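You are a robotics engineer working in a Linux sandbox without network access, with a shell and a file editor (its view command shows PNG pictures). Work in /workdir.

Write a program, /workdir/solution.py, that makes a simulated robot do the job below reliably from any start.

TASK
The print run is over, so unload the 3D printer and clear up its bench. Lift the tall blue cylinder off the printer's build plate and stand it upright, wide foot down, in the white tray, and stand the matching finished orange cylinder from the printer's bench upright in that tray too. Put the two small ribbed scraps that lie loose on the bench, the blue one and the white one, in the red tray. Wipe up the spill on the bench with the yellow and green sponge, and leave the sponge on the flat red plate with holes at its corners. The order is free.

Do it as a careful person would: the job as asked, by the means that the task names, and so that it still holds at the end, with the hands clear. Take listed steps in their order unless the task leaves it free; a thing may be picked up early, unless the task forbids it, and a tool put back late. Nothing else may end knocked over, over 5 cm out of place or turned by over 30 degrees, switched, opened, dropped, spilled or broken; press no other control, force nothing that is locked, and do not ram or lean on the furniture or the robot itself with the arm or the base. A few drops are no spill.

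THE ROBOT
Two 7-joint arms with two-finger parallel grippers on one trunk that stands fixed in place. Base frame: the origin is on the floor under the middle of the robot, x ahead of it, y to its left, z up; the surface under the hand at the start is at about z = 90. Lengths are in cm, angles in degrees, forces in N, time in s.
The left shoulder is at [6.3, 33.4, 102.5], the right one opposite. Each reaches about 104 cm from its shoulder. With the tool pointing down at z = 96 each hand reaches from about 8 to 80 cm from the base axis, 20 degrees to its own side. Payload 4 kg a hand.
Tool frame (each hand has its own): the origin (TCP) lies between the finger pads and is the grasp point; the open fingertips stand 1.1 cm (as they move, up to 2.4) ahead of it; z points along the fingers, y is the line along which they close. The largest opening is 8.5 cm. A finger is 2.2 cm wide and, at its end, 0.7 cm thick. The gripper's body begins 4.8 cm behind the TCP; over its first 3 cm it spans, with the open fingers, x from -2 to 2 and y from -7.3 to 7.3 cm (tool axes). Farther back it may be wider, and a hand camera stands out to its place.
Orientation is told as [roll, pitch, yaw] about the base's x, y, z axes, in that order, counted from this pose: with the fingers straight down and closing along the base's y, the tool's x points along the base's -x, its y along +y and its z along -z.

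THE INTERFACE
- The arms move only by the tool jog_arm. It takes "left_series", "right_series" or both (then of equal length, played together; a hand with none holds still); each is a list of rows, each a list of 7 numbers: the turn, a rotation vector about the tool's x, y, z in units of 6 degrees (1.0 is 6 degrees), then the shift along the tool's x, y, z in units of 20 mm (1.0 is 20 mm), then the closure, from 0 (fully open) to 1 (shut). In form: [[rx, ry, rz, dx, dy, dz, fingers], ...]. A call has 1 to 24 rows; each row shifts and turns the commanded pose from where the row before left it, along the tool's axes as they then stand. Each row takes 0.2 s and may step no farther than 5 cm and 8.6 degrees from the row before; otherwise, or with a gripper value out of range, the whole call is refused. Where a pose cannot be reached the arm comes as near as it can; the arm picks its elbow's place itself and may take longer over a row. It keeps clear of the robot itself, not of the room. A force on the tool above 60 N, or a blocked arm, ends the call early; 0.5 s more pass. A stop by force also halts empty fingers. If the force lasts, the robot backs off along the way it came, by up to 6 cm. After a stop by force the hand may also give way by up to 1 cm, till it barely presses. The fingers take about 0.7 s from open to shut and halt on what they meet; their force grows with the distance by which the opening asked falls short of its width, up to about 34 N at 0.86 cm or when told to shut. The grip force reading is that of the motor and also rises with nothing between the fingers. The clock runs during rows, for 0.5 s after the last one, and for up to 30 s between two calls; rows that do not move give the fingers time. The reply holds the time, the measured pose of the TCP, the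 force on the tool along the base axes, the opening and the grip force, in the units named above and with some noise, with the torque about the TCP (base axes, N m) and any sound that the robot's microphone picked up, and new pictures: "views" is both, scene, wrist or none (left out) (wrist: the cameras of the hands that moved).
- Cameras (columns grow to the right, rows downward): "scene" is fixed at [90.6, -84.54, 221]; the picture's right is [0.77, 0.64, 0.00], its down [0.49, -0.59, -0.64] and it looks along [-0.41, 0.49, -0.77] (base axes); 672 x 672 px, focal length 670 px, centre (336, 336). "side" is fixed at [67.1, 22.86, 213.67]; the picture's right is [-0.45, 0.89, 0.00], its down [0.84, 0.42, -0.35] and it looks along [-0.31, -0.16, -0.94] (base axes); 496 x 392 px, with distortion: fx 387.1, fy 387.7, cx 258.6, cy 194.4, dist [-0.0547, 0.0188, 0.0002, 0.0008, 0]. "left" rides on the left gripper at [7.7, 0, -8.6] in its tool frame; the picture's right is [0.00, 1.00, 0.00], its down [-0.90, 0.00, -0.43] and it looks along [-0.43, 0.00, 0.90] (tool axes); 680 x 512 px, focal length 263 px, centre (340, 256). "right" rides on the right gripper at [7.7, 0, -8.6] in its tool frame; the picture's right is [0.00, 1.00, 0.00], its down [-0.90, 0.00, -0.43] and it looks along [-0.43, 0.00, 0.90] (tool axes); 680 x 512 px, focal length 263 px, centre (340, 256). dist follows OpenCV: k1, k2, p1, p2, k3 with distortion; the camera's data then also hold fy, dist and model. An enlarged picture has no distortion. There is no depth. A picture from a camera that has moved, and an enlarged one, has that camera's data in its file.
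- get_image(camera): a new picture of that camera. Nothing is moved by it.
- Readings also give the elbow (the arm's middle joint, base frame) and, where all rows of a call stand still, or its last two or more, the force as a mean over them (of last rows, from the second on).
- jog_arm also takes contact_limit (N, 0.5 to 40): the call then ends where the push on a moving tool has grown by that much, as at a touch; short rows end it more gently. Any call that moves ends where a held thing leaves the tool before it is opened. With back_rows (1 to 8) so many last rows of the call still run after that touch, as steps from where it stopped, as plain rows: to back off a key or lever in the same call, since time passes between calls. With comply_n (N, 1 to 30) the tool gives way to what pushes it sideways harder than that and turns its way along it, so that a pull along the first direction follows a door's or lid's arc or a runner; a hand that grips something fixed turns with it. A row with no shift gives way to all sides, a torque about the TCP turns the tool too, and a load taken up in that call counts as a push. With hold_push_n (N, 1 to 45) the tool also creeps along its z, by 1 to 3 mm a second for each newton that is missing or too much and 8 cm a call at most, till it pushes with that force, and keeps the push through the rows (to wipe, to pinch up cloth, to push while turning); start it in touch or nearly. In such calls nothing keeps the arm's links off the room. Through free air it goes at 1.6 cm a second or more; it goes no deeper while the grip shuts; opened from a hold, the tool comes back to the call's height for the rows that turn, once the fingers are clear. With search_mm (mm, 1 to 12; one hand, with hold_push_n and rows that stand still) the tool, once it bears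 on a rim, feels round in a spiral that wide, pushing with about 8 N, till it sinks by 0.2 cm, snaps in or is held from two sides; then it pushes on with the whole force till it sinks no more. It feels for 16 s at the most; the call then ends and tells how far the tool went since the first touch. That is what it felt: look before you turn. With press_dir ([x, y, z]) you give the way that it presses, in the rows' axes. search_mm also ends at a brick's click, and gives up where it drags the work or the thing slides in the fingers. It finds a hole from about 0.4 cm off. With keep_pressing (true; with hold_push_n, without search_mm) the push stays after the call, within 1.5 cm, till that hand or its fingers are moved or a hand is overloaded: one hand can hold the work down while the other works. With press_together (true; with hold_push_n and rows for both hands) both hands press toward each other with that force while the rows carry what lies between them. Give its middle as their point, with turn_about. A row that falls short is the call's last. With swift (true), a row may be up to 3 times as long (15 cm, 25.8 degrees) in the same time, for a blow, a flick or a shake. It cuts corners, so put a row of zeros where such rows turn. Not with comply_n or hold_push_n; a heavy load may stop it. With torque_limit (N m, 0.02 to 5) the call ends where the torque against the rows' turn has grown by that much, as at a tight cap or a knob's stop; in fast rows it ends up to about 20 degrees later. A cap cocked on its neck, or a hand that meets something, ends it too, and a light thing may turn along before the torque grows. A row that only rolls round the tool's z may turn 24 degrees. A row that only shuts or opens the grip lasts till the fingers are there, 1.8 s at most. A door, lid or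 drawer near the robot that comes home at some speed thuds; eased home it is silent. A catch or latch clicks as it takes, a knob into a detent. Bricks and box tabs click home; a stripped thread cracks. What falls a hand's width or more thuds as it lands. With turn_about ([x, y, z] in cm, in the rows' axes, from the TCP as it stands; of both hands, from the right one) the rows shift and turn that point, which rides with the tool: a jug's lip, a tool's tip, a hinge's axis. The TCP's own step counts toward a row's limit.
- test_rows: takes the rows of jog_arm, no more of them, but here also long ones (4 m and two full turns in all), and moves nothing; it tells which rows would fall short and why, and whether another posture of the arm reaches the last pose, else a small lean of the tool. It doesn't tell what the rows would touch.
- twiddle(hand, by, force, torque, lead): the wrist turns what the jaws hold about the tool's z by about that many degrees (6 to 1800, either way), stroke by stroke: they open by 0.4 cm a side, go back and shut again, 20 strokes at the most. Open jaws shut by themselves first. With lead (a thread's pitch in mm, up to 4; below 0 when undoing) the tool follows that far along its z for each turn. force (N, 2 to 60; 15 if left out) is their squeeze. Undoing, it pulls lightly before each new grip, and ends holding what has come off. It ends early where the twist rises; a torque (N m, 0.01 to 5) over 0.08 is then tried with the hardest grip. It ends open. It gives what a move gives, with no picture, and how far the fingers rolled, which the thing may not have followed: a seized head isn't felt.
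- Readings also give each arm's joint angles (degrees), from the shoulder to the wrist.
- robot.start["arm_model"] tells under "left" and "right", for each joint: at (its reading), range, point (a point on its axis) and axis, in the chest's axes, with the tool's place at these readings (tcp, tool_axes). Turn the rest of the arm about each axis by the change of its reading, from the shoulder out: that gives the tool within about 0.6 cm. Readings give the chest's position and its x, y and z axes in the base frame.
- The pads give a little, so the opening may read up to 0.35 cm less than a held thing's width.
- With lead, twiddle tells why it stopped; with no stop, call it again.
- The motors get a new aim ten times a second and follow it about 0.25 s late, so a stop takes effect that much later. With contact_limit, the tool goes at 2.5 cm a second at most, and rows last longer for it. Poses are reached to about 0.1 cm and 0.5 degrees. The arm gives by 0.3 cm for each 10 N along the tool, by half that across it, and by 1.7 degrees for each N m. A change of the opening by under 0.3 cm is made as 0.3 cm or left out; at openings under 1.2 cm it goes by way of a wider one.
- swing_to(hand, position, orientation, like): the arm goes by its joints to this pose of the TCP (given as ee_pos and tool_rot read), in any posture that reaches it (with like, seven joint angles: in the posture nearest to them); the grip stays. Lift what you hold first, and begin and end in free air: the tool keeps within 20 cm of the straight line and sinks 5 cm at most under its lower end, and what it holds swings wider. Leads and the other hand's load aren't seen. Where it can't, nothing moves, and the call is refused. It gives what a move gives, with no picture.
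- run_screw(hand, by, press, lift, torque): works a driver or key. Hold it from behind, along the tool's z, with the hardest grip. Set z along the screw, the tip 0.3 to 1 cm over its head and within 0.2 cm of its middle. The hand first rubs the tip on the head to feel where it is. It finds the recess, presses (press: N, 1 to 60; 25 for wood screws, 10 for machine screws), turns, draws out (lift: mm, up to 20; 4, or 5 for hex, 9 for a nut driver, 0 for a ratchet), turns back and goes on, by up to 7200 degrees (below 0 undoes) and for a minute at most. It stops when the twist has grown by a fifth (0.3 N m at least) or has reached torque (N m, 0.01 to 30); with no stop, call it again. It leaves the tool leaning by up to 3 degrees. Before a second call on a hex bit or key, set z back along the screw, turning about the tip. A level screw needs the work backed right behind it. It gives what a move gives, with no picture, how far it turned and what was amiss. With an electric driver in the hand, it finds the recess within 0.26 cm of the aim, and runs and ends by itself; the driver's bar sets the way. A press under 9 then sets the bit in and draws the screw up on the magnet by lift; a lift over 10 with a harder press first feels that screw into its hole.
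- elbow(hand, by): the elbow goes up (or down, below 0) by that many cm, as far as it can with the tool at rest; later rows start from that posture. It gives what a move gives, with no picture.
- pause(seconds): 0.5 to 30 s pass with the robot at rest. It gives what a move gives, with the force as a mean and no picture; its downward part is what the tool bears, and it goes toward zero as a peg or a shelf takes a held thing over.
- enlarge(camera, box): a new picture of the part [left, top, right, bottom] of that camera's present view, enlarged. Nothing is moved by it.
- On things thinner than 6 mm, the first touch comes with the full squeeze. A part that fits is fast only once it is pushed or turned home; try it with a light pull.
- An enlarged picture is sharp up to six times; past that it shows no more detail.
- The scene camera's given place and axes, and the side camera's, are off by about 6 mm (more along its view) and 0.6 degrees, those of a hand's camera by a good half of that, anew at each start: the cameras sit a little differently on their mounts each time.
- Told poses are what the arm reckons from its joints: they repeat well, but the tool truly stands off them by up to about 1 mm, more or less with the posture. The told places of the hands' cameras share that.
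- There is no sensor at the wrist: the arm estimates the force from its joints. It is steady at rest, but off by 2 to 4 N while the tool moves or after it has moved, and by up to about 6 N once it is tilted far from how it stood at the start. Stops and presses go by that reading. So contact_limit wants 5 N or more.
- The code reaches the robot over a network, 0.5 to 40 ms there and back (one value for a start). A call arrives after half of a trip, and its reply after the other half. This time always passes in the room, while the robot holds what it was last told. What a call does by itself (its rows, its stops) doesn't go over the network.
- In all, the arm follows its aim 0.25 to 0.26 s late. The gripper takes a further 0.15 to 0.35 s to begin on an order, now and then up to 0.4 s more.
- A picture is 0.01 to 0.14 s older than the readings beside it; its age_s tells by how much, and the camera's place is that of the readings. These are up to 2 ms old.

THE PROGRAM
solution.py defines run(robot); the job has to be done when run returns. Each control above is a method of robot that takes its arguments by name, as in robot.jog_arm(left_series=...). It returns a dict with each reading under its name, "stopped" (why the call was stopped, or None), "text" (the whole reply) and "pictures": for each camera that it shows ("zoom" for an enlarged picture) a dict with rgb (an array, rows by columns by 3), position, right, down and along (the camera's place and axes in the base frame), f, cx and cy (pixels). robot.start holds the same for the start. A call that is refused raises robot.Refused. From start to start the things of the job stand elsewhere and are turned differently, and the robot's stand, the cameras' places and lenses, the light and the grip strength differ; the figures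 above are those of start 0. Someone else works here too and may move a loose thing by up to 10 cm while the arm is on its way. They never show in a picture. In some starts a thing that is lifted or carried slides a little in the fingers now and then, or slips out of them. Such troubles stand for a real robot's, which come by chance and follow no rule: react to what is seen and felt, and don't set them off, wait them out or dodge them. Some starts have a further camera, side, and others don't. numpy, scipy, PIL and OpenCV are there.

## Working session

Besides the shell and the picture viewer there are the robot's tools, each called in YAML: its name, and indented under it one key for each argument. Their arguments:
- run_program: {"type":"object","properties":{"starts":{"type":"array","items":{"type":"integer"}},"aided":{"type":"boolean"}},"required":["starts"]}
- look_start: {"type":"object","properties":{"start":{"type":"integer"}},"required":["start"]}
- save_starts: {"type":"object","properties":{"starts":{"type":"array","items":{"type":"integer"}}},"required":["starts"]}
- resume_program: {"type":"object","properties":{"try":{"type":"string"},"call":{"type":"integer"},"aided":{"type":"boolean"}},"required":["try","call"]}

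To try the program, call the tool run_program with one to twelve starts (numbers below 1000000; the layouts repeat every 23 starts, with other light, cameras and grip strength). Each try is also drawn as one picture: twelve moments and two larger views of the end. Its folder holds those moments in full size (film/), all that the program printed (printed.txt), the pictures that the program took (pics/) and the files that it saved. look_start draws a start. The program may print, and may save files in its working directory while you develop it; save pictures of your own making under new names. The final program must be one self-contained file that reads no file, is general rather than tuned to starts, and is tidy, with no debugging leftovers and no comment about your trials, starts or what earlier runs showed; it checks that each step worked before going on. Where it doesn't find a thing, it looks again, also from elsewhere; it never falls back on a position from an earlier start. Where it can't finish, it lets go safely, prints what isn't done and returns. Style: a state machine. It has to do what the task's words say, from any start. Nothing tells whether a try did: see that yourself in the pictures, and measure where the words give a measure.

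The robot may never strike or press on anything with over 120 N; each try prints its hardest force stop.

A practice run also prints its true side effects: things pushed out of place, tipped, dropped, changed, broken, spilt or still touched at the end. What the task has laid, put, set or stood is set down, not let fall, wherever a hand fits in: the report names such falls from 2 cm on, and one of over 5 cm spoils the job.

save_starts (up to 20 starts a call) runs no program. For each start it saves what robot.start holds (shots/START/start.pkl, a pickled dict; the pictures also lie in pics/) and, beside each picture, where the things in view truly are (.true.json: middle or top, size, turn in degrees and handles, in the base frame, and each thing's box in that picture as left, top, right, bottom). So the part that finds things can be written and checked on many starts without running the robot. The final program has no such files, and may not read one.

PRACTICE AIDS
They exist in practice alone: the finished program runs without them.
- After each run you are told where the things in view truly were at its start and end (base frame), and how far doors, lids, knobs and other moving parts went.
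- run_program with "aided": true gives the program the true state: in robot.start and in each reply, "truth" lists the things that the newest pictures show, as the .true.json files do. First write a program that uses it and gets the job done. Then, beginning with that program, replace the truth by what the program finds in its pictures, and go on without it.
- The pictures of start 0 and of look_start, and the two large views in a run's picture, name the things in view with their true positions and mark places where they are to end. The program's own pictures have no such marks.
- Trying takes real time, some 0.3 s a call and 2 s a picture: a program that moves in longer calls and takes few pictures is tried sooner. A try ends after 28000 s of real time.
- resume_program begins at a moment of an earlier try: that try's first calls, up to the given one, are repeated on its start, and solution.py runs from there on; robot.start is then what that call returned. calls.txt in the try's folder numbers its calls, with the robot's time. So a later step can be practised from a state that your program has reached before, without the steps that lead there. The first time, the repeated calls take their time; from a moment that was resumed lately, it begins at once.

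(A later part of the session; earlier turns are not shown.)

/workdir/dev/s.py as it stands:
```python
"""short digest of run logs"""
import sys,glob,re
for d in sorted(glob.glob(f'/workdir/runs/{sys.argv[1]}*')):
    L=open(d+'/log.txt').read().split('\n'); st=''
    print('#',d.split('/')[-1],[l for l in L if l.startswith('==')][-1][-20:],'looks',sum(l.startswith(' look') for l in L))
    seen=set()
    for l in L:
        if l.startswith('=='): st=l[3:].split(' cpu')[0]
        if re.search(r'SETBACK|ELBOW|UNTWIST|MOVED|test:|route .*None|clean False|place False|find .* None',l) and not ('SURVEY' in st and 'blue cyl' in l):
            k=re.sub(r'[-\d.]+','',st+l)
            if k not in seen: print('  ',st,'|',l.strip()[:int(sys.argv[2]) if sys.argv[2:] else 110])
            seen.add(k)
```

run_program:
  starts: [327,325,107,25,9,8,213,308,100,114,215,223]

```text
start 327: the program ran to its end; ended at 288 s after 203 calls; force stops 0; side effects: none; picture: runs/046_start327/film.png
truly, at the start (base frame, cm): blue cylinder middle [83.3, 7.7, 106.1], turned -92.0 degrees; finished parts tray top [35.8, -13.4, 90.3], turned -161.0 degrees; printed cylinder middle [44.3, -48.0, 96.8], turned -13.0 degrees; support scrap middle [33.4, 1.0, 90.5], turned 159.0 degrees; scrap tray middle [45.3, 9.8, 91.7], turned 76.0 degrees; support scrap middle [34.6, -28.5, 90.5], turned 101.0 degrees; sponge middle [30.2, 43.1, 91.6]; printed base plate middle [37.7, 26.7, 90.9], turned 77.0 degrees; finished parts tray middle [35.8, -13.4, 91.5], turned -161.0 degrees; printer print button middle [61.9, -17.1, 105.2], slid to -0.0 (shut 0.0, open 0.2); printer heat button middle [61.9, -20.3, 105.2], slid to -0.0 (shut 0.0, open 0.2); printer home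 button middle [61.9, -17.1, 102.4], slid to -0.0 (shut 0.0, open 0.2); printer purge button middle [61.9, -23.5, 105.2], slid to -0.0 (shut 0.0, open 0.2); cable chain middle [65.5, 13.7, 122.9], slid to 0.0 (shut 0.0, open 5.2); printer bed out button middle [61.9, -20.3, 102.4], slid to -0.0 (shut 0.0, open 0.2); printer stop button middle [61.9, -23.5, 102.4], slid to -0.0 (shut 0.0, open 0.2)
truly, at the end (base frame, cm): blue cylinder middle [40.3, -9.4, 97.2], turned -144.0 degrees; finished parts tray top [35.8, -13.4, 90.3], turned -161.0 degrees; printed cylinder middle [30.8, -15.0, 97.2], turned 80.0 degrees; support scrap middle [45.2, 13.7, 90.9], turned -120.0 degrees; scrap tray middle [45.3, 9.8, 91.7], turned 76.0 degrees; support scrap middle [46.1, 8.4, 90.9], turned 139.0 degrees; sponge middle [37.7, 26.6, 93.4]; printed base plate middle [37.7, 26.7, 90.9], turned 77.0 degrees
truly, parts that move: printer print button slides from 0 (shut) to 2 (open) mm: -0 at the start, -0 to -0 on the way, -0 at the end; printer heat button slides from 0 (shut) to 2 (open) mm: -0 at the start, -0 to -0 on the way, -0 at the end; printer home button slides from 0 (shut) to 2 (open) mm: -0 at the start, -0 to -0 on the way, -0 at the end; printer purge button slides from 0 (shut) to 2 (open) mm: -0 at the start, -0 to -0 on the way, -0 at the end; cable chain slides from 0 (shut) to 52 (open) mm: 0 at the start, 0 to 0 on the way, 0 at the end; printer bed out button slides from 0 (shut) to 2 (open) mm: -0 at the start, -0 to -0 on the way, -0 at the end; printer stop button slides from 0 (shut) to 2 (open) mm: -0 at the start, -0 to -0 on the way, -0 at the end; printer gantry slides from 0 (shut) to 162 (open) mm: 0 at the start, 0 to 0 on the way, 0 at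 the end
The job is done.

start 325: the program ran to its end; ended at 339 s after 226 calls; force stops 0; side effects: none; picture: runs/046_start325/film.png
truly, at the start (base frame, cm): blue cylinder middle [83.3, 7.7, 106.1], turned -92.0 degrees; finished parts tray top [29.7, -14.8, 90.3], turned 74.0 degrees; printed cylinder middle [24.2, -46.2, 96.8], turned -143.0 degrees; support scrap middle [57.9, 16.1, 90.5], turned -19.0 degrees; scrap tray middle [47.3, 14.9, 91.7], turned 86.0 degrees; support scrap middle [42.8, -46.8, 90.5], turned 64.0 degrees; sponge middle [30.9, 39.3, 91.6]; printed base plate middle [44.0, 31.0, 90.9], turned -90.0 degrees; finished parts tray middle [29.7, -14.8, 91.5], turned 74.0 degrees; support scrap middle [43.4, 14.6, 90.9], turned 150.0 degrees; printer print button middle [61.9, -17.1, 105.2], slid to -0.0 (shut 0.0, open 0.2); cable chain middle [65.5, 13.7, 122.9], slid to 0.0 (shut 0.0, open 5.2); printer heat button middle [61.9, -20.3, 105.2], slid to -0.0 (shut 0.0, open 0.2); printer home button middle [61.9, -17.1, 102.4], slid to -0.0 (shut 0.0, open 0.2); printer purge button middle [61.9, -23.5, 105.2], slid to -0.0 (shut 0.0, open 0.2); printer bed out button middle [61.9, -20.3, 102.4], slid to -0.0 (shut 0.0, open 0.2)
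truly, at the end (base frame, cm): blue cylinder middle [29.3, -20.0, 97.2], turned -162.0 degrees; printed cylinder middle [31.5, -9.6, 97.2], turned -33.0 degrees; support scrap middle [46.1, 18.1, 90.9], turned 60.0 degrees; scrap tray middle [47.3, 14.9, 91.7], turned 86.0 degrees; support scrap middle [48.4, 13.4, 90.9], turned 140.0 degrees; sponge middle [44.0, 31.0, 93.4]; printed base plate middle [44.0, 31.0, 90.9], turned -90.0 degrees
truly, parts that move: printer print button slides from 0 (shut) to 2 (open) mm: -0 at the start, -0 to -0 on the way, -0 at the end; cable chain slides from 0 (shut) to 52 (open) mm: 0 at the start, 0 to 0 on the way, 0 at the end; printer heat button slides from 0 (shut) to 2 (open) mm: -0 at the start, -0 to -0 on the way, -0 at the end; printer home button slides from 0 (shut) to 2 (open) mm: -0 at the start, -0 to -0 on the way, -0 at the end; printer purge button slides from 0 (shut) to 2 (open) mm: -0 at the start, -0 to -0 on the way, -0 at the end; printer bed out button slides from 0 (shut) to 2 (open) mm: -0 at the start, -0 to -0 on the way, -0 at the end; printer gantry slides from 0 (shut) to 162 (open) mm: 0 at the start, 0 to 0 on the way, 0 at the end; print head slides from 0 (shut) to 100 (open) mm: 0 at the start, 0 to 0 on the way, 0 at the end
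The job is done.

start 107: the program ran to its end; ended at 355 s after 234 calls; force stops 0; side effects: none; picture: runs/046_start107/film.png
truly, at the start (base frame, cm): blue cylinder middle [88.3, 12.7, 106.1], turned -92.0 degrees; finished parts tray top [39.5, -11.8, 90.3], turned 155.0 degrees; printed cylinder middle [38.6, -48.5, 96.8], turned -79.0 degrees; support scrap middle [65.6, -4.1, 90.5], turned -101.0 degrees; scrap tray middle [48.0, 27.0, 91.7], turned 94.0 degrees; support scrap middle [53.5, -37.8, 90.5], turned 53.0 degrees; sponge middle [31.3, 46.9, 91.6]; printed base plate middle [51.0, 55.7, 90.9], turned 22.0 degrees; finished parts tray middle [39.5, -11.8, 91.5], turned 155.0 degrees; printer print button middle [66.9, -12.1, 105.2], slid to -0.0 (shut 0.0, open 0.2); printer home button middle [66.9, -12.1, 102.4], slid to -0.0 (shut 0.0, open 0.2); printer heat button middle [66.9, -15.3, 105.2], slid to -0.0 (shut 0.0, open 0.2); support scrap middle [44.2, 26.2, 90.9], turned 158.0 degrees; printer unload button middle [66.9, -12.1, 99.7], slid to -0.0 (shut 0.0, open 0.2); printer bed out button middle [66.9, -15.3, 102.4], slid to -0.0 (shut 0.0, open 0.2); printer load button middle [66.9, -15.3, 99.7], slid to -0.0 (shut 0.0, open 0.2)
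truly, at the end (base frame, cm): blue cylinder middle [34.5, -9.0, 97.2], turned -132.0 degrees; finished parts tray top [39.5, -11.8, 90.3], turned 155.0 degrees; printed cylinder middle [44.8, -14.1, 97.2], turned -12.0 degrees; support scrap middle [47.0, 29.1, 90.9], turned -100.0 degrees; scrap tray middle [48.0, 27.0, 91.7], turned 94.0 degrees; support scrap middle [46.8, 24.5, 90.9], turned 78.0 degrees; sponge middle [50.8, 55.7, 93.4]; printed base plate middle [51.0, 55.7, 90.9], turned 22.0 degrees
truly, parts that move: printer print button slides from 0 (shut) to 2 (open) mm: -0 at the start, -0 to -0 on the way, -0 at the end; printer home button slides from 0 (shut) to 2 (open) mm: -0 at the start, -0 to -0 on the way, -0 at the end; printer heat button slides from 0 (shut) to 2 (open) mm: -0 at the start, -0 to -0 on the way, -0 at the end; printer unload button slides from 0 (shut) to 2 (open) mm: -0 at the start, -0 to -0 on the way, -0 at the end; printer bed out button slides from 0 (shut) to 2 (open) mm: -0 at the start, -0 to -0 on the way, -0 at the end; printer load button slides from 0 (shut) to 2 (open) mm: -0 at the start, -0 to -0 on the way, -0 at the end; printer purge button slides from 0 (shut) to 2 (open) mm: -0 at the start, -0 to -0 on the way, -0 at the end; printer stop button slides from 0 (shut) to 2 (open) mm: -0 at the start, -0 to -0 on the way, -0 at the end
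The job is done.

start 25: the program ran to its end; ended at 333 s after 217 calls; force stops 0; side effects: none; picture: runs/046_start25/film.png
truly, at the start (base frame, cm): blue cylinder middle [83.3, 7.7, 106.1], turned -92.0 degrees; finished parts tray top [31.8, -21.3, 90.3], turned 178.0 degrees; printed cylinder middle [32.2, -51.9, 96.8], turned -179.0 degrees; support scrap middle [59.5, -4.0, 90.5], turned -30.0 degrees; scrap tray middle [42.7, 9.4, 91.7], turned -1.0 degrees; support scrap middle [24.4, -40.3, 90.5], turned 162.0 degrees; sponge middle [28.3, 39.2, 91.6]; printed base plate middle [42.2, 40.8, 90.9], turned 2.0 degrees; finished parts tray middle [31.8, -21.3, 91.5], turned 178.0 degrees; cable chain middle [65.5, 13.7, 122.9], slid to 0.0 (shut 0.0, open 5.2); printer print button middle [61.9, -17.1, 105.2], slid to -0.0 (shut 0.0, open 0.2); printer heat button middle [61.9, -20.3, 105.2], slid to -0.0 (shut 0.0, open 0.2); printer purge button middle [61.9, -23.5, 105.2], slid to -0.0 (shut 0.0, open 0.2); support scrap middle [42.2, 13.3, 90.9], turned 63.0 degrees; printer home button middle [61.9, -17.1, 102.4], slid to -0.0 (shut 0.0, open 0.2); printer bed out button middle [61.9, -20.3, 102.4], slid to -0.0 (shut 0.0, open 0.2)
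truly, at the end (base frame, cm): blue cylinder middle [37.1, -22.6, 97.2], turned -122.0 degrees; finished parts tray top [31.8, -21.3, 90.3], turned 178.0 degrees; printed cylinder middle [26.3, -21.1, 97.2], turned -66.0 degrees; support scrap middle [46.3, 10.7, 90.9], turned -49.0 degrees; scrap tray middle [42.7, 9.4, 91.7], turned -1.0 degrees; support scrap middle [42.5, 9.4, 90.9], turned -149.0 degrees; sponge middle [42.2, 40.7, 93.4]; printed base plate middle [42.2, 40.8, 90.9], turned 2.0 degrees
truly, parts that move: cable chain slides from 0 (shut) to 52 (open) mm: 0 at the start, 0 to 0 on the way, 0 at the end; printer print button slides from 0 (shut) to 2 (open) mm: -0 at the start, -0 to -0 on the way, -0 at the end; printer heat button slides from 0 (shut) to 2 (open) mm: -0 at the start, -0 to -0 on the way, -0 at the end; printer purge button slides from 0 (shut) to 2 (open) mm: -0 at the start, -0 to -0 on the way, -0 at the end; printer home button slides from 0 (shut) to 2 (open) mm: -0 at the start, -0 to -0 on the way, -0 at the end; printer bed out button slides from 0 (shut) to 2 (open) mm: -0 at the start, -0 to -0 on the way, -0 at the end; printer stop button slides from 0 (shut) to 2 (open) mm: -0 at the start, -0 to -0 on the way, -0 at the end; printer unload button slides from 0 (shut) to 2 (open) mm: -0 at the start, -0 to -0 on the way, -0 at the end
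The job is done.

start 9: the program ran to its end; ended at 290 s after 209 calls; force stops 0; side effects: none; picture: runs/046_start9/film.png
truly, at the start (base frame, cm): blue cylinder middle [83.3, 2.7, 106.1], turned -92.0 degrees; finished parts tray top [32.3, -14.1, 90.3], turned -90.0 degrees; printed cylinder middle [30.2, -47.8, 96.8], turned 16.0 degrees; support scrap middle [46.1, -28.2, 90.5], turned -47.0 degrees; scrap tray middle [45.0, 7.0, 91.7], turned -90.0 degrees; support scrap middle [41.9, -48.4, 90.5], turned 21.0 degrees; sponge middle [26.3, 39.1, 91.6]; printed base plate middle [39.8, 25.3, 90.9], turned -169.0 degrees; finished parts tray middle [32.3, -14.1, 91.5], turned -90.0 degrees; cable chain middle [65.5, 8.7, 122.9], slid to 0.0 (shut 0.0, open 5.2); support scrap middle [41.6, 2.9, 90.9], turned 20.0 degrees; printer print button middle [61.9, -22.1, 105.2], slid to -0.0 (shut 0.0, open 0.2); printer heat button middle [61.9, -25.3, 105.2], slid to -0.0 (shut 0.0, open 0.2); support scrap middle [48.9, 7.5, 90.9], turned -26.0 degrees; printer home button middle [61.9, -22.1, 102.4], slid to -0.0 (shut 0.0, open 0.2); printer purge button middle [61.9, -28.5, 105.2], slid to -0.0 (shut 0.0, open 0.2)
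truly, at the end (base frame, cm): blue cylinder middle [33.8, -19.3, 97.2], turned -155.0 degrees; finished parts tray top [32.3, -14.1, 90.3], turned -90.0 degrees; printed cylinder middle [32.4, -8.4, 97.2], turned 127.0 degrees; support scrap middle [46.6, 4.6, 90.9], turned -30.0 degrees; scrap tray middle [45.0, 7.0, 91.7], turned -90.0 degrees; support scrap middle [43.9, 9.4, 90.9], turned 120.0 degrees; sponge middle [40.0, 25.4, 93.4]; printed base plate middle [39.8, 25.3, 90.9], turned -169.0 degrees
truly, parts that move: cable chain slides from 0 (shut) to 52 (open) mm: 0 at the start, 0 to 0 on the way, 0 at the end; printer print button slides from 0 (shut) to 2 (open) mm: -0 at the start, -0 to -0 on the way, -0 at the end; printer heat button slides from 0 (shut) to 2 (open) mm: -0 at the start, -0 to -0 on the way, -0 at the end; printer home button slides from 0 (shut) to 2 (open) mm: -0 at the start, -0 to -0 on the way, -0 at the end; printer purge button slides from 0 (shut) to 2 (open) mm: -0 at the start, -0 to -0 on the way, -0 at the end; printer bed out button slides from 0 (shut) to 2 (open) mm: -0 at the start, -0 to -0 on the way, -0 at the end; printer stop button slides from 0 (shut) to 2 (open) mm: -0 at the start, -0 to -0 on the way, -0 at the end; printer unload button slides from 0 (shut) to 2 (open) mm: -0 at the start, -0 to -0 on the way, -0 at the end
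The job is done.

start 8: the program ran to its end; ended at 333 s after 228 calls; force stops 0; side effects: none; picture: runs/046_start8/film.png
truly, at the start (base frame, cm): blue cylinder middle [78.3, 7.7, 106.1], turned -92.0 degrees; finished parts tray top [30.1, -14.1, 90.3], turned 144.0 degrees; printed cylinder middle [32.1, -56.6, 96.8], turned 14.0 degrees; support scrap middle [52.2, -2.1, 90.5], turned 170.0 degrees; scrap tray middle [39.0, 15.0, 91.7], turned 168.0 degrees; support scrap middle [25.5, -49.3, 90.5], turned 138.0 degrees; sponge middle [30.1, 44.0, 91.6]; printed base plate middle [38.0, 29.6, 90.9], turned -10.0 degrees; cable chain middle [60.5, 13.7, 122.9], slid to 0.0 (shut 0.0, open 5.2); printer print button middle [56.9, -17.1, 105.2], slid to -0.0 (shut 0.0, open 0.2); printer heat button middle [56.9, -20.3, 105.2], slid to -0.0 (shut 0.0, open 0.2); printer purge button middle [56.9, -23.5, 105.2], slid to -0.0 (shut 0.0, open 0.2); printer home button middle [56.9, -17.1, 102.4], slid to -0.0 (shut 0.0, open 0.2); printer bed out button middle [56.9, -20.3, 102.4], slid to -0.0 (shut 0.0, open 0.2); finished parts tray middle [30.1, -14.1, 91.5], turned 144.0 degrees; printer stop button middle [56.9, -23.5, 102.4], slid to -0.0 (shut 0.0, open 0.2)
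truly, at the end (base frame, cm): blue cylinder middle [34.0, -18.5, 97.2], turned 35.0 degrees; finished parts tray top [30.1, -14.1, 90.3], turned 144.0 degrees; printed cylinder middle [26.0, -10.6, 97.2], turned 126.0 degrees; support scrap middle [42.6, 15.3, 90.9], turned -110.0 degrees; scrap tray middle [39.0, 15.0, 91.7], turned 168.0 degrees; support scrap middle [37.7, 14.9, 90.9], turned -130.0 degrees; sponge middle [37.9, 29.4, 93.4]; printed base plate middle [38.0, 29.6, 90.9], turned -10.0 degrees; sanding block middle [50.5, 64.0, 91.5], turned -32.0 degrees
truly, parts that move: cable chain slides from 0 (shut) to 52 (open) mm: 0 at the start, 0 to 0 on the way, 0 at the end; printer print button slides from 0 (shut) to 2 (open) mm: -0 at the start, -0 to -0 on the way, -0 at the end; printer heat button slides from 0 (shut) to 2 (open) mm: -0 at the start, -0 to -0 on the way, -0 at the end; printer purge button slides from 0 (shut) to 2 (open) mm: -0 at the start, -0 to -0 on the way, -0 at the end; printer home button slides from 0 (shut) to 2 (open) mm: -0 at the start, -0 to -0 on the way, -0 at the end; printer bed out button slides from 0 (shut) to 2 (open) mm: -0 at the start, -0 to -0 on the way, -0 at the end; printer stop button slides from 0 (shut) to 2 (open) mm: -0 at the start, -0 to -0 on the way, -0 at the end; printer unload button slides from 0 (shut) to 2 (open) mm: -0 at the start, -0 to -0 on the way, -0 at the end
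set_down (blue cylinder): it met something 1.2 cm above its place
The job is done.

start 213: the program ran to its end; ended at 286 s after 213 calls; force stops 0; side effects: none; picture: runs/046_start213/film.png
truly, at the start (base frame, cm): blue cylinder middle [83.3, 12.7, 106.1], turned -92.0 degrees; finished parts tray top [33.3, -6.9, 90.3], turned -2.0 degrees; printed cylinder middle [24.6, -48.8, 96.8], turned -63.0 degrees; support scrap middle [49.7, 0.3, 90.5], turned -5.0 degrees; scrap tray middle [45.3, 21.9, 91.7], turned -153.0 degrees; support scrap middle [32.4, -51.7, 90.5], turned -107.0 degrees; sponge middle [23.0, 41.1, 91.6]; printed base plate middle [41.1, 47.7, 90.9], turned 114.0 degrees; finished parts tray middle [33.3, -6.9, 91.5], turned -2.0 degrees; support scrap middle [40.1, 23.0, 90.9], turned -43.0 degrees; printer heat button middle [61.9, -15.3, 105.2], slid to -0.0 (shut 0.0, open 0.2); printer print button middle [61.9, -12.1, 105.2], slid to -0.0 (shut 0.0, open 0.2); printer purge button middle [61.9, -18.5, 105.2], slid to -0.0 (shut 0.0, open 0.2); printer bed out button middle [61.9, -15.3, 102.4], slid to -0.0 (shut 0.0, open 0.2); printer home button middle [61.9, -12.1, 102.4], slid to -0.0 (shut 0.0, open 0.2); printer stop button middle [61.9, -18.5, 102.4], slid to -0.0 (shut 0.0, open 0.2)
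truly, at the end (base frame, cm): blue cylinder middle [39.6, -5.8, 97.2], turned -71.0 degrees; finished parts tray top [33.3, -6.9, 90.3], turned -2.0 degrees; printed cylinder middle [27.6, -6.9, 97.2], turned 37.0 degrees; support scrap middle [47.8, 24.6, 90.9], turned 20.0 degrees; scrap tray middle [45.3, 21.9, 91.7], turned -153.0 degrees; support scrap middle [44.3, 22.8, 90.9], turned 20.0 degrees; sponge middle [40.9, 47.7, 93.4]; printed base plate middle [41.1, 47.7, 90.9], turned 114.0 degrees
truly, parts that move: printer heat button slides from 0 (shut) to 2 (open) mm: -0 at the start, -0 to -0 on the way, -0 at the end; printer print button slides from 0 (shut) to 2 (open) mm: -0 at the start, -0 to -0 on the way, -0 at the end; printer purge button slides from 0 (shut) to 2 (open) mm: -0 at the start, -0 to -0 on the way, -0 at the end; printer bed out button slides from 0 (shut) to 2 (open) mm: -0 at the start, -0 to -0 on the way, -0 at the end; printer home button slides from 0 (shut) to 2 (open) mm: -0 at the start, -0 to -0 on the way, -0 at the end; printer stop button slides from 0 (shut) to 2 (open) mm: -0 at the start, -0 to -0 on the way, -0 at the end; cable chain slides from 0 (shut) to 52 (open) mm: 0 at the start, 0 to 0 on the way, 0 at the end; printer gantry slides from 0 (shut) to 162 (open) mm: 0 at the start, 0 to 0 on the way, 0 at the end
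The job is done.

start 308: the program ran to its end; ended at 348 s after 241 calls; force stops 0; side effects: none; picture: runs/046_start308/film.png
truly, at the start (base frame, cm): blue cylinder middle [83.3, 2.7, 106.1], turned -92.0 degrees; finished parts tray top [32.3, -14.1, 90.3], turned -90.0 degrees; printed cylinder middle [30.2, -47.8, 96.8], turned 16.0 degrees; support scrap middle [46.1, -28.2, 90.5], turned -47.0 degrees; scrap tray middle [45.0, 7.0, 91.7], turned -90.0 degrees; support scrap middle [41.9, -48.4, 90.5], turned 21.0 degrees; sponge middle [26.3, 39.1, 91.6]; printed base plate middle [39.8, 25.3, 90.9], turned -169.0 degrees; printer heat button middle [61.9, -25.3, 105.2], slid to -0.0 (shut 0.0, open 0.2); printer print button middle [61.9, -22.1, 105.2], slid to -0.0 (shut 0.0, open 0.2); printer purge button middle [61.9, -28.5, 105.2], slid to -0.0 (shut 0.0, open 0.2); cable chain middle [65.5, 8.7, 122.9], slid to 0.0 (shut 0.0, open 5.2); printer bed out button middle [61.9, -25.3, 102.4], slid to -0.0 (shut 0.0, open 0.2); printer home button middle [61.9, -22.1, 102.4], slid to -0.0 (shut 0.0, open 0.2); printer stop button middle [61.9, -28.5, 102.4], slid to -0.0 (shut 0.0, open 0.2); printer load button middle [61.9, -25.3, 99.7], slid to -0.0 (shut 0.0, open 0.2)
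truly, at the end (base frame, cm): blue cylinder middle [34.1, -19.3, 97.2], turned -152.0 degrees; finished parts tray top [32.3, -14.1, 90.3], turned -90.0 degrees; printed cylinder middle [32.6, -8.4, 97.2], turned 112.0 degrees; support scrap middle [44.0, 10.5, 90.9], turned -10.0 degrees; scrap tray middle [45.0, 7.0, 91.7], turned -90.0 degrees; support scrap middle [43.8, 7.0, 90.9], turned 60.0 degrees; sponge middle [39.9, 25.3, 93.4]; printed base plate middle [39.8, 25.3, 90.9], turned -169.0 degrees
truly, parts that move: printer heat button slides from 0 (shut) to 2 (open) mm: -0 at the start, -0 to -0 on the way, -0 at the end; printer print button slides from 0 (shut) to 2 (open) mm: -0 at the start, -0 to -0 on the way, -0 at the end; printer purge button slides from 0 (shut) to 2 (open) mm: -0 at the start, -0 to -0 on the way, -0 at the end; cable chain slides from 0 (shut) to 52 (open) mm: 0 at the start, 0 to 0 on the way, 0 at the end; printer bed out button slides from 0 (shut) to 2 (open) mm: -0 at the start, -0 to -0 on the way, -0 at the end; printer home button slides from 0 (shut) to 2 (open) mm: -0 at the start, -0 to -0 on the way, -0 at the end; printer stop button slides from 0 (shut) to 2 (open) mm: -0 at the start, -0 to -0 on the way, -0 at the end; printer load button slides from 0 (shut) to 2 (open) mm: -0 at the start, -0 to -0 on the way, -0 at the end
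carry (orange cylinder): stopped in row 8 (right hand): the held thing
The job is done.

start 100: the program ran to its end; ended at 342 s after 239 calls; force stops 0; side effects: none; picture: runs/046_start100/film.png
truly, at the start (base frame, cm): blue cylinder middle [78.3, 7.7, 106.1], turned -92.0 degrees; finished parts tray top [30.1, -14.1, 90.3], turned 144.0 degrees; printed cylinder middle [32.1, -56.6, 96.8], turned 14.0 degrees; support scrap middle [52.2, -2.1, 90.5], turned 170.0 degrees; scrap tray middle [39.0, 15.0, 91.7], turned 168.0 degrees; support scrap middle [25.5, -49.3, 90.5], turned 138.0 degrees; sponge middle [30.1, 44.0, 91.6]; printed base plate middle [38.0, 29.6, 90.9], turned -10.0 degrees; cable chain middle [60.5, 13.7, 122.9], slid to 0.0 (shut 0.0, open 5.2); printer print button middle [56.9, -17.1, 105.2], slid to -0.0 (shut 0.0, open 0.2); printer heat button middle [56.9, -20.3, 105.2], slid to -0.0 (shut 0.0, open 0.2); printer purge button middle [56.9, -23.5, 105.2], slid to -0.0 (shut 0.0, open 0.2); printer home button middle [56.9, -17.1, 102.4], slid to -0.0 (shut 0.0, open 0.2); printer bed out button middle [56.9, -20.3, 102.4], slid to -0.0 (shut 0.0, open 0.2); finished parts tray middle [30.1, -14.1, 91.5], turned 144.0 degrees; printer stop button middle [56.9, -23.5, 102.4], slid to -0.0 (shut 0.0, open 0.2)
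truly, at the end (base frame, cm): blue cylinder middle [34.6, -16.8, 97.2], turned -142.0 degrees; finished parts tray top [30.1, -14.1, 90.3], turned 144.0 degrees; printed cylinder middle [25.8, -10.7, 97.2], turned 144.0 degrees; support scrap middle [41.7, 15.4, 91.3], turned -69.0 degrees; scrap tray middle [39.0, 15.0, 91.7], turned 168.0 degrees; support scrap middle [37.6, 15.1, 90.9], turned -130.0 degrees; sponge middle [38.0, 29.3, 93.4]; printed base plate middle [38.0, 29.6, 90.9], turned -10.0 degrees; sanding block middle [50.5, 64.0, 91.5], turned -32.0 degrees
truly, parts that move: cable chain slides from 0 (shut) to 52 (open) mm: 0 at the start, 0 to 0 on the way, 0 at the end; printer print button slides from 0 (shut) to 2 (open) mm: -0 at the start, -0 to -0 on the way, -0 at the end; printer heat button slides from 0 (shut) to 2 (open) mm: -0 at the start, -0 to -0 on the way, -0 at the end; printer purge button slides from 0 (shut) to 2 (open) mm: -0 at the start, -0 to -0 on the way, -0 at the end; printer home button slides from 0 (shut) to 2 (open) mm: -0 at the start, -0 to -0 on the way, -0 at the end; printer bed out button slides from 0 (shut) to 2 (open) mm: -0 at the start, -0 to -0 on the way, -0 at the end; printer stop button slides from 0 (shut) to 2 (open) mm: -0 at the start, -0 to -0 on the way, -0 at the end; printer unload button slides from 0 (shut) to 2 (open) mm: -0 at the start, -0 to -0 on the way, -0 at the end
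set_down (blue scrap): stopped in row 2 (right hand): the held thing l
The job is done.

start 114: the program ran to its end; ended at 361 s after 226 calls; force stops 0; side effects: none; picture: runs/046_start114/film.png
truly, at the start (base frame, cm): blue cylinder middle [78.3, 7.7, 106.1], turned -92.0 degrees; finished parts tray top [34.8, -13.7, 90.3], turned 0.0 degrees; printed cylinder middle [32.0, -50.1, 96.8], turned 97.0 degrees; support scrap middle [50.7, -21.0, 90.5], turned -136.0 degrees; scrap tray middle [40.0, 12.0, 91.7], turned -90.0 degrees; support scrap middle [23.8, -59.5, 90.5], turned -127.0 degrees; sponge middle [23.5, 33.2, 91.6]; printed base plate middle [30.7, 51.2, 90.9], turned -125.0 degrees; cable chain middle [60.5, 13.7, 122.9], slid to 0.0 (shut 0.0, open 5.2); printer print button middle [56.9, -17.1, 105.2], slid to -0.0 (shut 0.0, open 0.2); printer heat button middle [56.9, -20.3, 105.2], slid to -0.0 (shut 0.0, open 0.2); printer purge button middle [56.9, -23.5, 105.2], slid to -0.0 (shut 0.0, open 0.2); printer home button middle [56.9, -17.1, 102.4], slid to -0.0 (shut 0.0, open 0.2); printer bed out button middle [56.9, -20.3, 102.4], slid to -0.0 (shut 0.0, open 0.2); finished parts tray middle [34.8, -13.7, 91.5], turned 0.0 degrees; support scrap middle [36.6, 7.9, 90.9], turned 20.0 degrees
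truly, at the end (base frame, cm): blue cylinder middle [40.1, -13.5, 97.2], turned -112.0 degrees; finished parts tray top [34.8, -13.7, 90.3], turned 0.0 degrees; printed cylinder middle [29.2, -13.6, 97.2], turned -163.0 degrees; support scrap middle [41.0, 8.5, 90.9], turned 150.0 degrees; scrap tray middle [40.0, 12.0, 91.7], turned -90.0 degrees; support scrap middle [38.9, 13.4, 90.9], turned -20.0 degrees; sponge middle [30.8, 51.4, 93.4]; printed base plate middle [30.7, 51.2, 90.9], turned -125.0 degrees; sanding block middle [50.5, 64.0, 91.5], turned -32.0 degrees
truly, parts that move: cable chain slides from 0 (shut) to 52 (open) mm: 0 at the start, 0 to 0 on the way, 0 at the end; printer print button slides from 0 (shut) to 2 (open) mm: -0 at the start, -0 to -0 on the way, -0 at the end; printer heat button slides from 0 (shut) to 2 (open) mm: -0 at the start, -0 to -0 on the way, -0 at the end; printer purge button slides from 0 (shut) to 2 (open) mm: -0 at the start, -0 to -0 on the way, -0 at the end; printer home button slides from 0 (shut) to 2 (open) mm: -0 at the start, -0 to -0 on the way, -0 at the end; printer bed out button slides from 0 (shut) to 2 (open) mm: -0 at the start, -0 to -0 on the way, -0 at the end; printer stop button slides from 0 (shut) to 2 (open) mm: -0 at the start, -0 to -0 on the way, -0 at the end; printer unload button slides from 0 (shut) to 2 (open) mm: -0 at the start, -0 to -0 on the way, -0 at the end
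The job is done.

start 215: the program ran to its end; ended at 319 s after 216 calls; force stops 0; side effects: none; picture: runs/046_start215/film.png
truly, at the start (base frame, cm): blue cylinder middle [78.3, 7.7, 106.1], turned -92.0 degrees; finished parts tray top [30.1, -14.1, 90.3], turned 144.0 degrees; printed cylinder middle [32.1, -56.6, 96.8], turned 14.0 degrees; support scrap middle [52.2, -2.1, 90.5], turned 170.0 degrees; scrap tray middle [39.0, 15.0, 91.7], turned 168.0 degrees; support scrap middle [25.5, -49.3, 90.5], turned 138.0 degrees; sponge middle [30.1, 44.0, 91.6]; printed base plate middle [38.0, 29.6, 90.9], turned -10.0 degrees; cable chain middle [60.5, 13.7, 122.9], slid to 0.0 (shut 0.0, open 5.2); printer print button middle [56.9, -17.1, 105.2], slid to -0.0 (shut 0.0, open 0.2); printer heat button middle [56.9, -20.3, 105.2], slid to -0.0 (shut 0.0, open 0.2); printer purge button middle [56.9, -23.5, 105.2], slid to -0.0 (shut 0.0, open 0.2); printer home button middle [56.9, -17.1, 102.4], slid to -0.0 (shut 0.0, open 0.2); printer bed out button middle [56.9, -20.3, 102.4], slid to -0.0 (shut 0.0, open 0.2); printer stop button middle [56.9, -23.5, 102.4], slid to -0.0 (shut 0.0, open 0.2); support scrap middle [38.8, 11.1, 90.9], turned -128.0 degrees
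truly, at the end (base frame, cm): blue cylinder middle [33.0, -18.2, 97.2], turned -143.0 degrees; finished parts tray top [30.1, -14.1, 90.3], turned 144.0 degrees; printed cylinder middle [25.7, -10.9, 97.2], turned 144.0 degrees; support scrap middle [42.5, 15.4, 90.9], turned -111.0 degrees; scrap tray middle [39.0, 15.0, 91.7], turned 168.0 degrees; support scrap middle [37.6, 15.1, 90.9], turned -130.0 degrees; sponge middle [37.9, 29.4, 93.4]; printed base plate middle [38.0, 29.6, 90.9], turned -10.0 degrees; sanding block middle [50.5, 64.0, 91.5], turned -32.0 degrees
truly, parts that move: cable chain slides from 0 (shut) to 52 (open) mm: 0 at the start, 0 to 0 on the way, 0 at the end; printer print button slides from 0 (shut) to 2 (open) mm: -0 at the start, -0 to -0 on the way, -0 at the end; printer heat button slides from 0 (shut) to 2 (open) mm: -0 at the start, -0 to -0 on the way, -0 at the end; printer purge button slides from 0 (shut) to 2 (open) mm: -0 at the start, -0 to -0 on the way, -0 at the end; printer home button slides from 0 (shut) to 2 (open) mm: -0 at the start, -0 to -0 on the way, -0 at the end; printer bed out button slides from 0 (shut) to 2 (open) mm: -0 at the start, -0 to -0 on the way, -0 at the end; printer stop button slides from 0 (shut) to 2 (open) mm: -0 at the start, -0 to -0 on the way, -0 at the end; printer unload button slides from 0 (shut) to 2 (open) mm: -0 at the start, -0 to -0 on the way, -0 at the end
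The job is done.

start 223: the program ran to its end; ended at 373 s after 262 calls; force stops 0; side effects: none; picture: runs/046_start223/film.png
truly, at the start (base frame, cm): blue cylinder middle [88.3, 7.7, 106.1], turned -92.0 degrees; finished parts tray top [31.7, -16.9, 90.3], turned -90.0 degrees; printed cylinder middle [50.6, -32.4, 96.8], turned 166.0 degrees; support scrap middle [48.8, 0.6, 90.5], turned 93.0 degrees; scrap tray middle [50.1, 15.6, 91.7], turned -61.0 degrees; support scrap middle [52.6, -45.8, 90.5], turned 41.0 degrees; sponge middle [31.7, 31.1, 91.6]; printed base plate middle [45.5, 32.5, 90.9], turned -19.0 degrees; finished parts tray middle [31.7, -16.9, 91.5], turned -90.0 degrees; support scrap middle [49.2, 10.4, 90.9], turned 49.0 degrees; support scrap middle [53.2, 17.9, 90.9], turned 3.0 degrees; printer print button middle [66.9, -17.1, 105.2], slid to -0.0 (shut 0.0, open 0.2); cable chain middle [70.5, 13.7, 122.9], slid to 0.0 (shut 0.0, open 5.2); printer heat button middle [66.9, -20.3, 105.2], slid to -0.0 (shut 0.0, open 0.2); printer purge button middle [66.9, -23.5, 105.2], slid to -0.0 (shut 0.0, open 0.2); printer home button middle [66.9, -17.1, 102.4], slid to -0.0 (shut 0.0, open 0.2)
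truly, at the end (base frame, cm): blue cylinder middle [33.6, -22.4, 97.2], turned -152.0 degrees; finished parts tray top [31.7, -16.9, 90.3], turned -90.0 degrees; printed cylinder middle [32.0, -11.4, 97.2], turned -124.0 degrees; support scrap middle [52.7, 13.0, 90.9], turned 99.0 degrees; scrap tray middle [50.1, 15.6, 91.7], turned -61.0 degrees; support scrap middle [48.7, 16.4, 90.9], turned -145.0 degrees; sponge middle [45.6, 32.6, 93.4]; printed base plate middle [45.5, 32.5, 90.9], turned -19.0 degrees
truly, parts that move: printer print button slides from 0 (shut) to 2 (open) mm: -0 at the start, -0 to -0 on the way, -0 at the end; cable chain slides from 0 (shut) to 52 (open) mm: 0 at the start, 0 to 0 on the way, 0 at the end; printer heat button slides from 0 (shut) to 2 (open) mm: -0 at the start, -0 to -0 on the way, -0 at the end; printer purge button slides from 0 (shut) to 2 (open) mm: -0 at the start, -0 to -0 on the way, -0 at the end; printer home button slides from 0 (shut) to 2 (open) mm: -0 at the start, -0 to -0 on the way, -0 at the end; printer gantry slides from 0 (shut) to 162 (open) mm: 0 at the start, 0 to 0 on the way, 0 at the end; print head slides from 0 (shut) to 100 (open) mm: 0 at the start, 0 to 0 on the way, 0 at the end; printer bed out button slides from 0 (shut) to 2 (open) mm: -0 at the start, -0 to -0 on the way, -0 at the end
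carry (white scrap): stopped in row 5 (right hand): the held thing lef
carry (white scrap): stopped in row 5 (right hand): the held thing lef
The job is done.
```

```bash
cd /workdir && ls runs | tail -13 && grep -c come_alongside solution.py && for f in runs/046_*/log.txt; do echo "# $f"; sed -n '/== REACH orange/,/== INSPECT/p' $f | grep -E "ALONGSIDE|in hand|SETBACK|grasp|place|stop|find white tray" | cut -c1-150; done
```

```text
045_start336
046_start100
046_start107
046_start114
046_start213
046_start215
046_start223
046_start25
046_start308
046_start325
046_start327
046_start8
046_start9
3
# runs/046_start100/log.txt
  grasp right [ 32.28 -56.49 100.6  251.56   0.     0.  ] open 7.5 room 3.0 0.5s
  in hand (array([0., 0., 0.]), array([0., 0., 0.])) [0.92, 0.97]
  ALONGSIDE [ 25.42 -28.47 103.47] -6.2 0.2s
  place ([25.4, -10.5, 101.0, 289.9, -0.4, 0.1], 2.74, 0.0) 0.2s
  in hand (array([0., 0., 0.]), array([0., 0., 0.])) [0.92, 0.97]
  stop row 13 (right hand): the force on the tool changed by as much as [ 25.39 -10.55 101.  ] w 3.08
# runs/046_start107/log.txt
  grasp right [ 38.79 -48.46 100.6  234.95   0.     0.  ] open 7.5 room 3.0 0.5s
  in hand (array([0., 0., 0.]), array([0., 0., 0.])) [0.92, 0.98]
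  ALONGSIDE [ 40.61 -28.35 103.66] -6.4 0.2s
  place ([44.6, -13.9, 101.0, 253.0, -0.0, 0.1], 2.66, 0.0) 0.1s
  in hand (array([0., 0., 0.]), array([0., 0., 0.])) [0.92, 0.98]
  find white tray [ 39.47 -11.7   90.  ] yaw 155 | [(0.98), (0.92), (0.98)]
  stop row 12 (right hand): the force on the tool changed by as much as [ 44.69 -13.9  101.31] w 3.07
# runs/046_start114/log.txt
  grasp right [ 31.96 -50.09 100.6  257.86   0.     0.  ] open 7.5 room 3.0 0.5s
  in hand (array([0., 0., 0.]), array([0., 0., 0.])) [0.93, 0.97]
  ALONGSIDE [ 29.05 -28.46 103.56] -6.5 0.2s
  place ([29.1, -13.5, 101.0, 284.5, -0.2, 0.1], 2.7, 0.0) 0.1s
  in hand (array([0., 0., 0.]), array([0., 0., 0.])) [0.92, 0.97]
  find white tray [ 34.72 -13.54  90.  ] yaw -1 | [(0.97), (0.92), (0.97)]
  stop row 13 (right hand): the force on the tool changed by as much as [ 29.15 -13.55 101.04] w 3.08
# runs/046_start213/log.txt
  grasp right [ 24.63 -48.68 100.6  309.68   0.     0.  ] open 7.5 room 3.0 0.5s
  in hand (array([0., 0., 0.]), array([0., 0., 0.])) [0.92, 0.96]
  ALONGSIDE [ 31.26 -21.44 103.59] -5.9 0.2s
  place ([27.5, -7.0, 101.0, 318.7, 0.1, 0.0], 2.72, 0.0) 0.1s
  in hand (array([0., 0., 0.]), array([0., 0., 0.])) [0.92, 0.98]
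  stop row 13 (right hand): the force on the tool changed by as much as [ 27.48  -6.99 101.07] w 3.07
# runs/046_start215/log.txt
  grasp right [ 32.15 -56.67 100.6  251.82   0.     0.  ] open 7.5 room 3.0 0.5s
  in hand (array([0., 0., 0.]), array([0., 0., 0.])) [0.93, 0.96]
  ALONGSIDE [ 25.62 -28.7  103.61] -6.1 0.2s
  place ([25.5, -10.8, 101.0, 290.5, 0.2, -0.1], 2.74, 0.0) 0.2s
  in hand (array([0., 0., 0.]), array([0., 0., 0.])) [0.93, 0.97]
  stop row 13 (right hand): the force on the tool changed by as much as [ 25.62 -10.85 101.04] w 3.08
# runs/046_start223/log.txt
  grasp right [ 50.68 -32.42 100.6  223.65   0.     0.  ] open 7.5 room 3.0 0.6s
  in hand (array([0., 0., 0.]), array([0., 0., 0.])) [0.92, 0.97]
  ALONGSIDE [ 47.44 -26.72 103.72] -7.0 0.3s
  place ([31.9, -11.2, 101.1, 254.3, -0.1, 0.3], 2.69, 0.0) 0.2s
  in hand (array([0., 0., 0.]), array([0., 0., 0.])) [0.91, 0.97]
  find white tray [ 31.49 -16.53  90.  ] yaw 90 | [(0.97), (0.91), (0.97)]
  stop row 15 (right hand): the force on the tool changed by as much as [ 31.93 -11.27 101.05] w 3.08
# runs/046_start25/log.txt
  grasp right [ 32.24 -51.82 100.6  275.29   0.     0.  ] open 7.5 room 3.0 0.5s
  in hand (array([0., 0., 0.]), array([0., 0., 0.])) [0.92, 0.97]
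  ALONGSIDE [ 29.93 -35.32 103.58] -5.9 0.2s
  place ([26.0, -20.9, 101.0, 317.7, -0.1, 0.0], 2.68, 0.0) 0.2s
  in hand (array([0., 0., 0.]), array([0., 0., 0.])) [0.94, 0.97]
  stop row 14 (right hand): the force on the tool changed by as much as [ 26.09 -20.99 101.05] w 3.07
# runs/046_start308/log.txt
  grasp right [ 30.41 -47.79 100.6  240.17   0.     0.  ] open 7.5 room 3.0 0.5s
  stop row 8 (right hand): the held thing left the tool; the commanded  [ 37.08 -38.51 106.68] w 0.0
!! SETBACK stopped in row 8 (right hand): the held thing left the tool; the commanded pose is now the measured one
PRINT carry (orange cylinder): stopped in row 8 (right hand): the held thing left the tool; the commanded pose is now the measured one
  find white tray [ 32.4 -13.8  90. ] yaw 90 | []
  grasp right [ 35.73 -41.27 100.6  239.69   0.     0.  ] open 7.5 room 3.0 0.6s
  in hand (array([0., 0., 0.]), array([0., 0., 0.])) [0.95, 0.98]
  ALONGSIDE [ 47.87 -23.73 103.5 ] -7.1 0.3s
  place ([32.4, -8.3, 100.9, 271.8, 0.1, -0.1], 2.65, 0.0) 0.2s
  in hand (array([0., 0., 0.]), array([0., 0., 0.])) [0.94, 0.97]
  find white tray [ 32.17 -13.84  90.  ] yaw 90 | [(0.98), (0.94), (0.97)]
  stop row 15 (right hand): the force on the tool changed by as much as [ 32.49  -8.23 100.92] w 3.08
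# runs/046_start325/log.txt
  grasp right [ 24.42 -46.22 100.6  215.25   0.     0.  ] open 7.5 room 3.0 0.6s
  in hand (array([0., 0., 0.]), array([0., 0., 0.])) [0.91, 0.98]
  ALONGSIDE [ 42.48 -28.27 103.62] -7.6 0.2s
  place ([31.3, -9.2, 101.0, 246.3, -0.1, 0.2], 2.67, 0.0) 0.2s
  in hand (array([0., 0., 0.]), array([0., 0., 0.])) [0.9, 0.97]
  find white tray [ 29.48 -14.43  90.  ] yaw 74 | [(0.98), (0.9), (0.97)]
  stop row 13 (right hand): the force on the tool changed by as much as [ 31.41  -9.25 101.08] w 3.07
# runs/046_start327/log.txt
  grasp right [ 44.49 -48.03 100.6  230.87   0.     0.  ] open 7.5 room 3.0 0.5s
  in hand (array([0., 0., 0.]), array([0., 0., 0.])) [0.94, 0.98]
  ALONGSIDE [ 38.27 -27.87 103.65] -6.4 0.2s
  place ([30.8, -14.9, 101.0, 262.5, 0.2, -0.3], 2.7, 0.0) 0.2s
  in hand (array([0., 0., 0.]), array([0., 0., 0.])) [0.93, 0.97]
  find white tray [ 35.59 -13.07  90.  ] yaw 19 | [(0.98), (0.93), (0.97)]
  stop row 13 (right hand): the force on the tool changed by as much as [ 30.8  -14.88 101.12] w 3.07
# runs/046_start8/log.txt
  grasp right [ 32.28 -56.67 100.6  131.78   0.     0.  ] open 7.5 room 3.0 0.5s
  in hand (array([0.54, 0.  , 3.47]), array([0., 0., 0.])) [0.73, 0.97]
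  ALONGSIDE [ 25.69 -28.75 103.56] -6.3 0.2s
  place ([25.3, -11.1, 104.5, 170.6, 0.3, 0.3], 2.75, 0.0) 0.2s
  in hand (array([0., 0., 0.]), array([0., 0., 0.])) [0.98, 0.98]
  find white tray [ 30.07 -13.9   90.  ] yaw 144 | [(0.97), (0.98), (0.98)]
  stop row 18 (right hand): the force on the tool changed by as much as [ 25.36 -11.06 103.85] w 3.08
# runs/046_start9/log.txt
  grasp right [ 30.22 -47.86 100.6  241.02   0.     0.  ] open 7.5 room 3.0 0.6s
  in hand (array([0., 0., 0.]), array([0., 0., 0.])) [0.93, 0.98]
  ALONGSIDE [ 44.81 -24.59 103.63] -7.3 0.3s
  place ([29.2, -8.9, 101.0, 273.6, -0.1, 0.1], 2.69, 0.0) 0.2s
  in hand (array([0., 0., 0.]), array([0., 0., 0.])) [0.91, 0.97]
  find white tray [ 32.17 -13.84  90.  ] yaw 90 | [(0.98), (0.91), (0.97)]
  ALONGSIDE [ 29.25  -8.73 107.6 ] 5.5 0.2s
  place ([32.2, -8.3, 101.0, 276.4, -0.1, 0.1], 2.7, 0.0) 0.2s
  in hand (array([0., 0., 0.]), array([0., 0., 0.])) [0.91, 0.96]
  find white tray [ 32.11 -13.82  90.  ] yaw 89 | [(0.91), (0.96)]
  stop row 14 (right hand): the force on the tool changed by as much as [ 32.21  -8.34 101.04] w 3.07
```

```bash
cd /workdir && python3 dev/s.py 046 130; sed -n '/== REACH blue cyl/,/== CHECK/p' runs/046_start8/log.txt | cut -c1-170
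```

```text
# 046_start100 nder call 237 cpu 23 looks 46
   SET_DOWN blue scrap call 75 | !! SETBACK stopped in row 2 (right hand): the held thing left the tool; the commanded pose is now the measured one
# 046_start107 nder call 232 cpu 19 looks 44
   CHECK white scrap call 50 | UNTWIST right [-10, 0, 46, 71, 0, 109, 29] [ 22.94 -58.   123.95]
# 046_start114 nder call 224 cpu 23 looks 42
   REACH blue cylinder call 139 | UNTWIST right [-8, -1, 47, 71, 1, 109, 105] [ 22.86 -57.88 124.17]
   REACH blue cylinder call 139 | UNTWIST left [55, 11, -6, 62, 1, 107, 119] [ 25.08   0.4  122.02]
   CHECK blue cylinder call 168 | UNTWIST left [-4, -1, 51, 72, 0, 109, 118] [ 23.06  57.95 123.88]
# 046_start213 nder call 211 cpu 17 looks 42
# 046_start215 nder call 214 cpu 19 looks 42
   REACH blue cylinder call 138 | UNTWIST right [67, 10, -4, 63, 1, 107, 110] [ 19.07   2.19 121.92]
   REACH orange cylinder call 173 | UNTWIST right [-5, -1, 50, 71, 1, 109, 67] [ 23.02 -57.94 124.11]
# 046_start223 nder call 260 cpu 28 looks 48
   CARRY white scrap call 40 | !! SETBACK stopped in row 5 (right hand): the held thing left the tool; the commanded pose is now the measured one
   CHECK white scrap call 98 | UNTWIST right [-8, 0, 48, 71, 0, 110, -9] [ 23.15 -57.96 124.06]
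   REACH blue cylinder call 186 | UNTWIST right [55, 11, -5, 62, 1, 107, 120] [ 25.66  -0.77 122.2 ]
   INSPECT orange cylinder call 245 | UNTWIST right [-7, 0, 48, 71, 0, 110, 71] [ 23.18 -57.94 124.22]
# 046_start25 nder call 214 cpu 25 looks 42
   FINISH orange cylinder call 214 | UNTWIST left [-10, -1, 46, 71, 1, 109, 123] [ 23.11  58.   124.01]
# 046_start308 nder call 239 cpu 27 looks 46
   SURVEY None call 0 | UNTWIST right [-65, 1, -9, 70, 0, 109, 141] [ 22.99 -58.   123.96]
   FIND white scrap call 24 | UNTWIST right [-62, 1, -6, 70, 0, 109, 128] [ 23.14 -58.15 124.11]
   REACH white scrap call 33 | UNTWIST right [-62, 0, -6, 70, 0, 109, 69] [ 22.92 -57.76 124.11]
   REACH blue cylinder call 139 | UNTWIST right [59, 10, -2, 64, 0, 106, 120] [ 24.25  -0.32 121.99]
   CARRY orange cylinder call 185 | !! SETBACK stopped in row 8 (right hand): the held thing left the tool; the commanded pose is now the measured one
   FIND orange cylinder call 192 | UNTWIST right [-6, -1, 50, 71, 0, 109, 72] [ 23.04 -57.98 124.03]
   FIND orange cylinder call 192 | MOVED orange cylinder [ 37.1  -38.52  90.  ] yaw 31 -> [ 35.61 -41.12  90.  ] yaw 0
# 046_start325 nder call 224 cpu 29 looks 44
   CARRY blue scrap call 82 | route left [ 59.  18.  98. 265.   8.  13.] None 1.7s
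   CHECK orange cylinder call 204 | UNTWIST right [-11, 0, 46, 72, 0, 109, 67] [ 23.12 -58.09 123.72]
# 046_start327 nder call 201 cpu 26 looks 42
# 046_start8 nder call 226 cpu 20 looks 43
   REACH blue cylinder call 138 | UNTWIST right [66, 10, -5, 63, 1, 106, 110] [ 19.25   2.3  121.91]
   SET_DOWN blue cylinder call 158 | !! SETBACK it met something 1.2 cm above its place
# 046_start9 nder call 207 cpu 23 looks 43
   FIND orange cylinder call 159 | MOVED white tray [ 32.5  -13.98  90.  ] yaw 90 -> [ 29.18 -14.41  90.  ] yaw 90
   INSPECT orange cylinder call 192 | UNTWIST right [-9, -1, 48, 72, 0, 109, 71] [ 22.62 -57.94 123.79]
== REACH blue cylinder call 138 cpu 14
  fingers 7.0 7.0 z 123.89
  UNTWIST right [66, 10, -5, 63, 1, 106, 110] [ 19.25   2.3  121.91]
  LEVEL True right [77, 36, 11, 107, 102, 69, 35]
  grasp right [ 78.76   7.8  109.8  315.26  86.     0.  ] open 7.0 room 1.38 1.2s
== GRIP blue cylinder call 145 cpu 16
 look 146_right [52, 8, 110, 290, 86, 0] w 7.0 j [77, 36, 11, 107, 102, 69, 35]
  find blue cylinder [79.82  7.83 99.3 ] yaw 0 | [(0.91)]
 look 148_right [73, 8, 110, 311, 86, 0] w 7.0 j [57, 46, 15, 85, 112, 49, 39]
  find blue cylinder [78.71  7.81 99.3 ] yaw 0 | [(0.94)]
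  feel left 0.1 [ 78.44   7.83 109.71]
  fingers 0 3.04 z 109.78
== CARRY blue cylinder call 154 cpu 16
  place ([34.5, -17.0, 100.9, 231.6, 54.8, -66.2], 0.9, 2.9) 0.3s
 look 158_right [35, -17, 107, 232, 55, -67] w 3.0 j [86, 36, 12, 113, 53, 99, 29]
  in hand (array([0., 0., 0.]), array([0., 0., 0.])) [0.9, 0.97]
== SET_DOWN blue cylinder call 158 cpu 16
  feel left 0.07 [ 34.58 -16.93 102.1 ]
  stop row 4 (right hand): the force on the tool changed by as much as  [ 34.57 -16.91 102.06] w 3.0
  feel left 2.7 [ 34.57 -16.91 102.06]
!! SETBACK it met something 1.2 cm above its place
PRINT set_down (blue cylinder): it met something 1.2 cm above its place
== RECOVER blue cylinder call 160 cpu 16
== CARRY blue cylinder call 164 cpu 16
  place ([34.6, -19.1, 100.9, 135.6, -42.4, 74.7], 1.74, 2.6) 0.3s
 look 173_right [35, -19, 107, 136, -42, 75] w 3.0 j [-10, 40, 10, 104, -49, 116, -22]
  in hand (array([ 1.74,  0.  , -0.56]), array([ 0.,  1., -0.])) [0.88, 0.99]
== SET_DOWN blue cylinder call 173 cpu 16
  feel left 0.06 [ 34.64 -19.11 103.73]
  stop row 15 (right hand): the force on the tool changed by as much as [ 34.64 -19.11 102.39] w 3.0
  feel left 1.3 [ 34.64 -19.11 102.39]
  fingers 6.0 6.01 z 102.39
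== CHECK blue cylinder call 177 cpu 17
```

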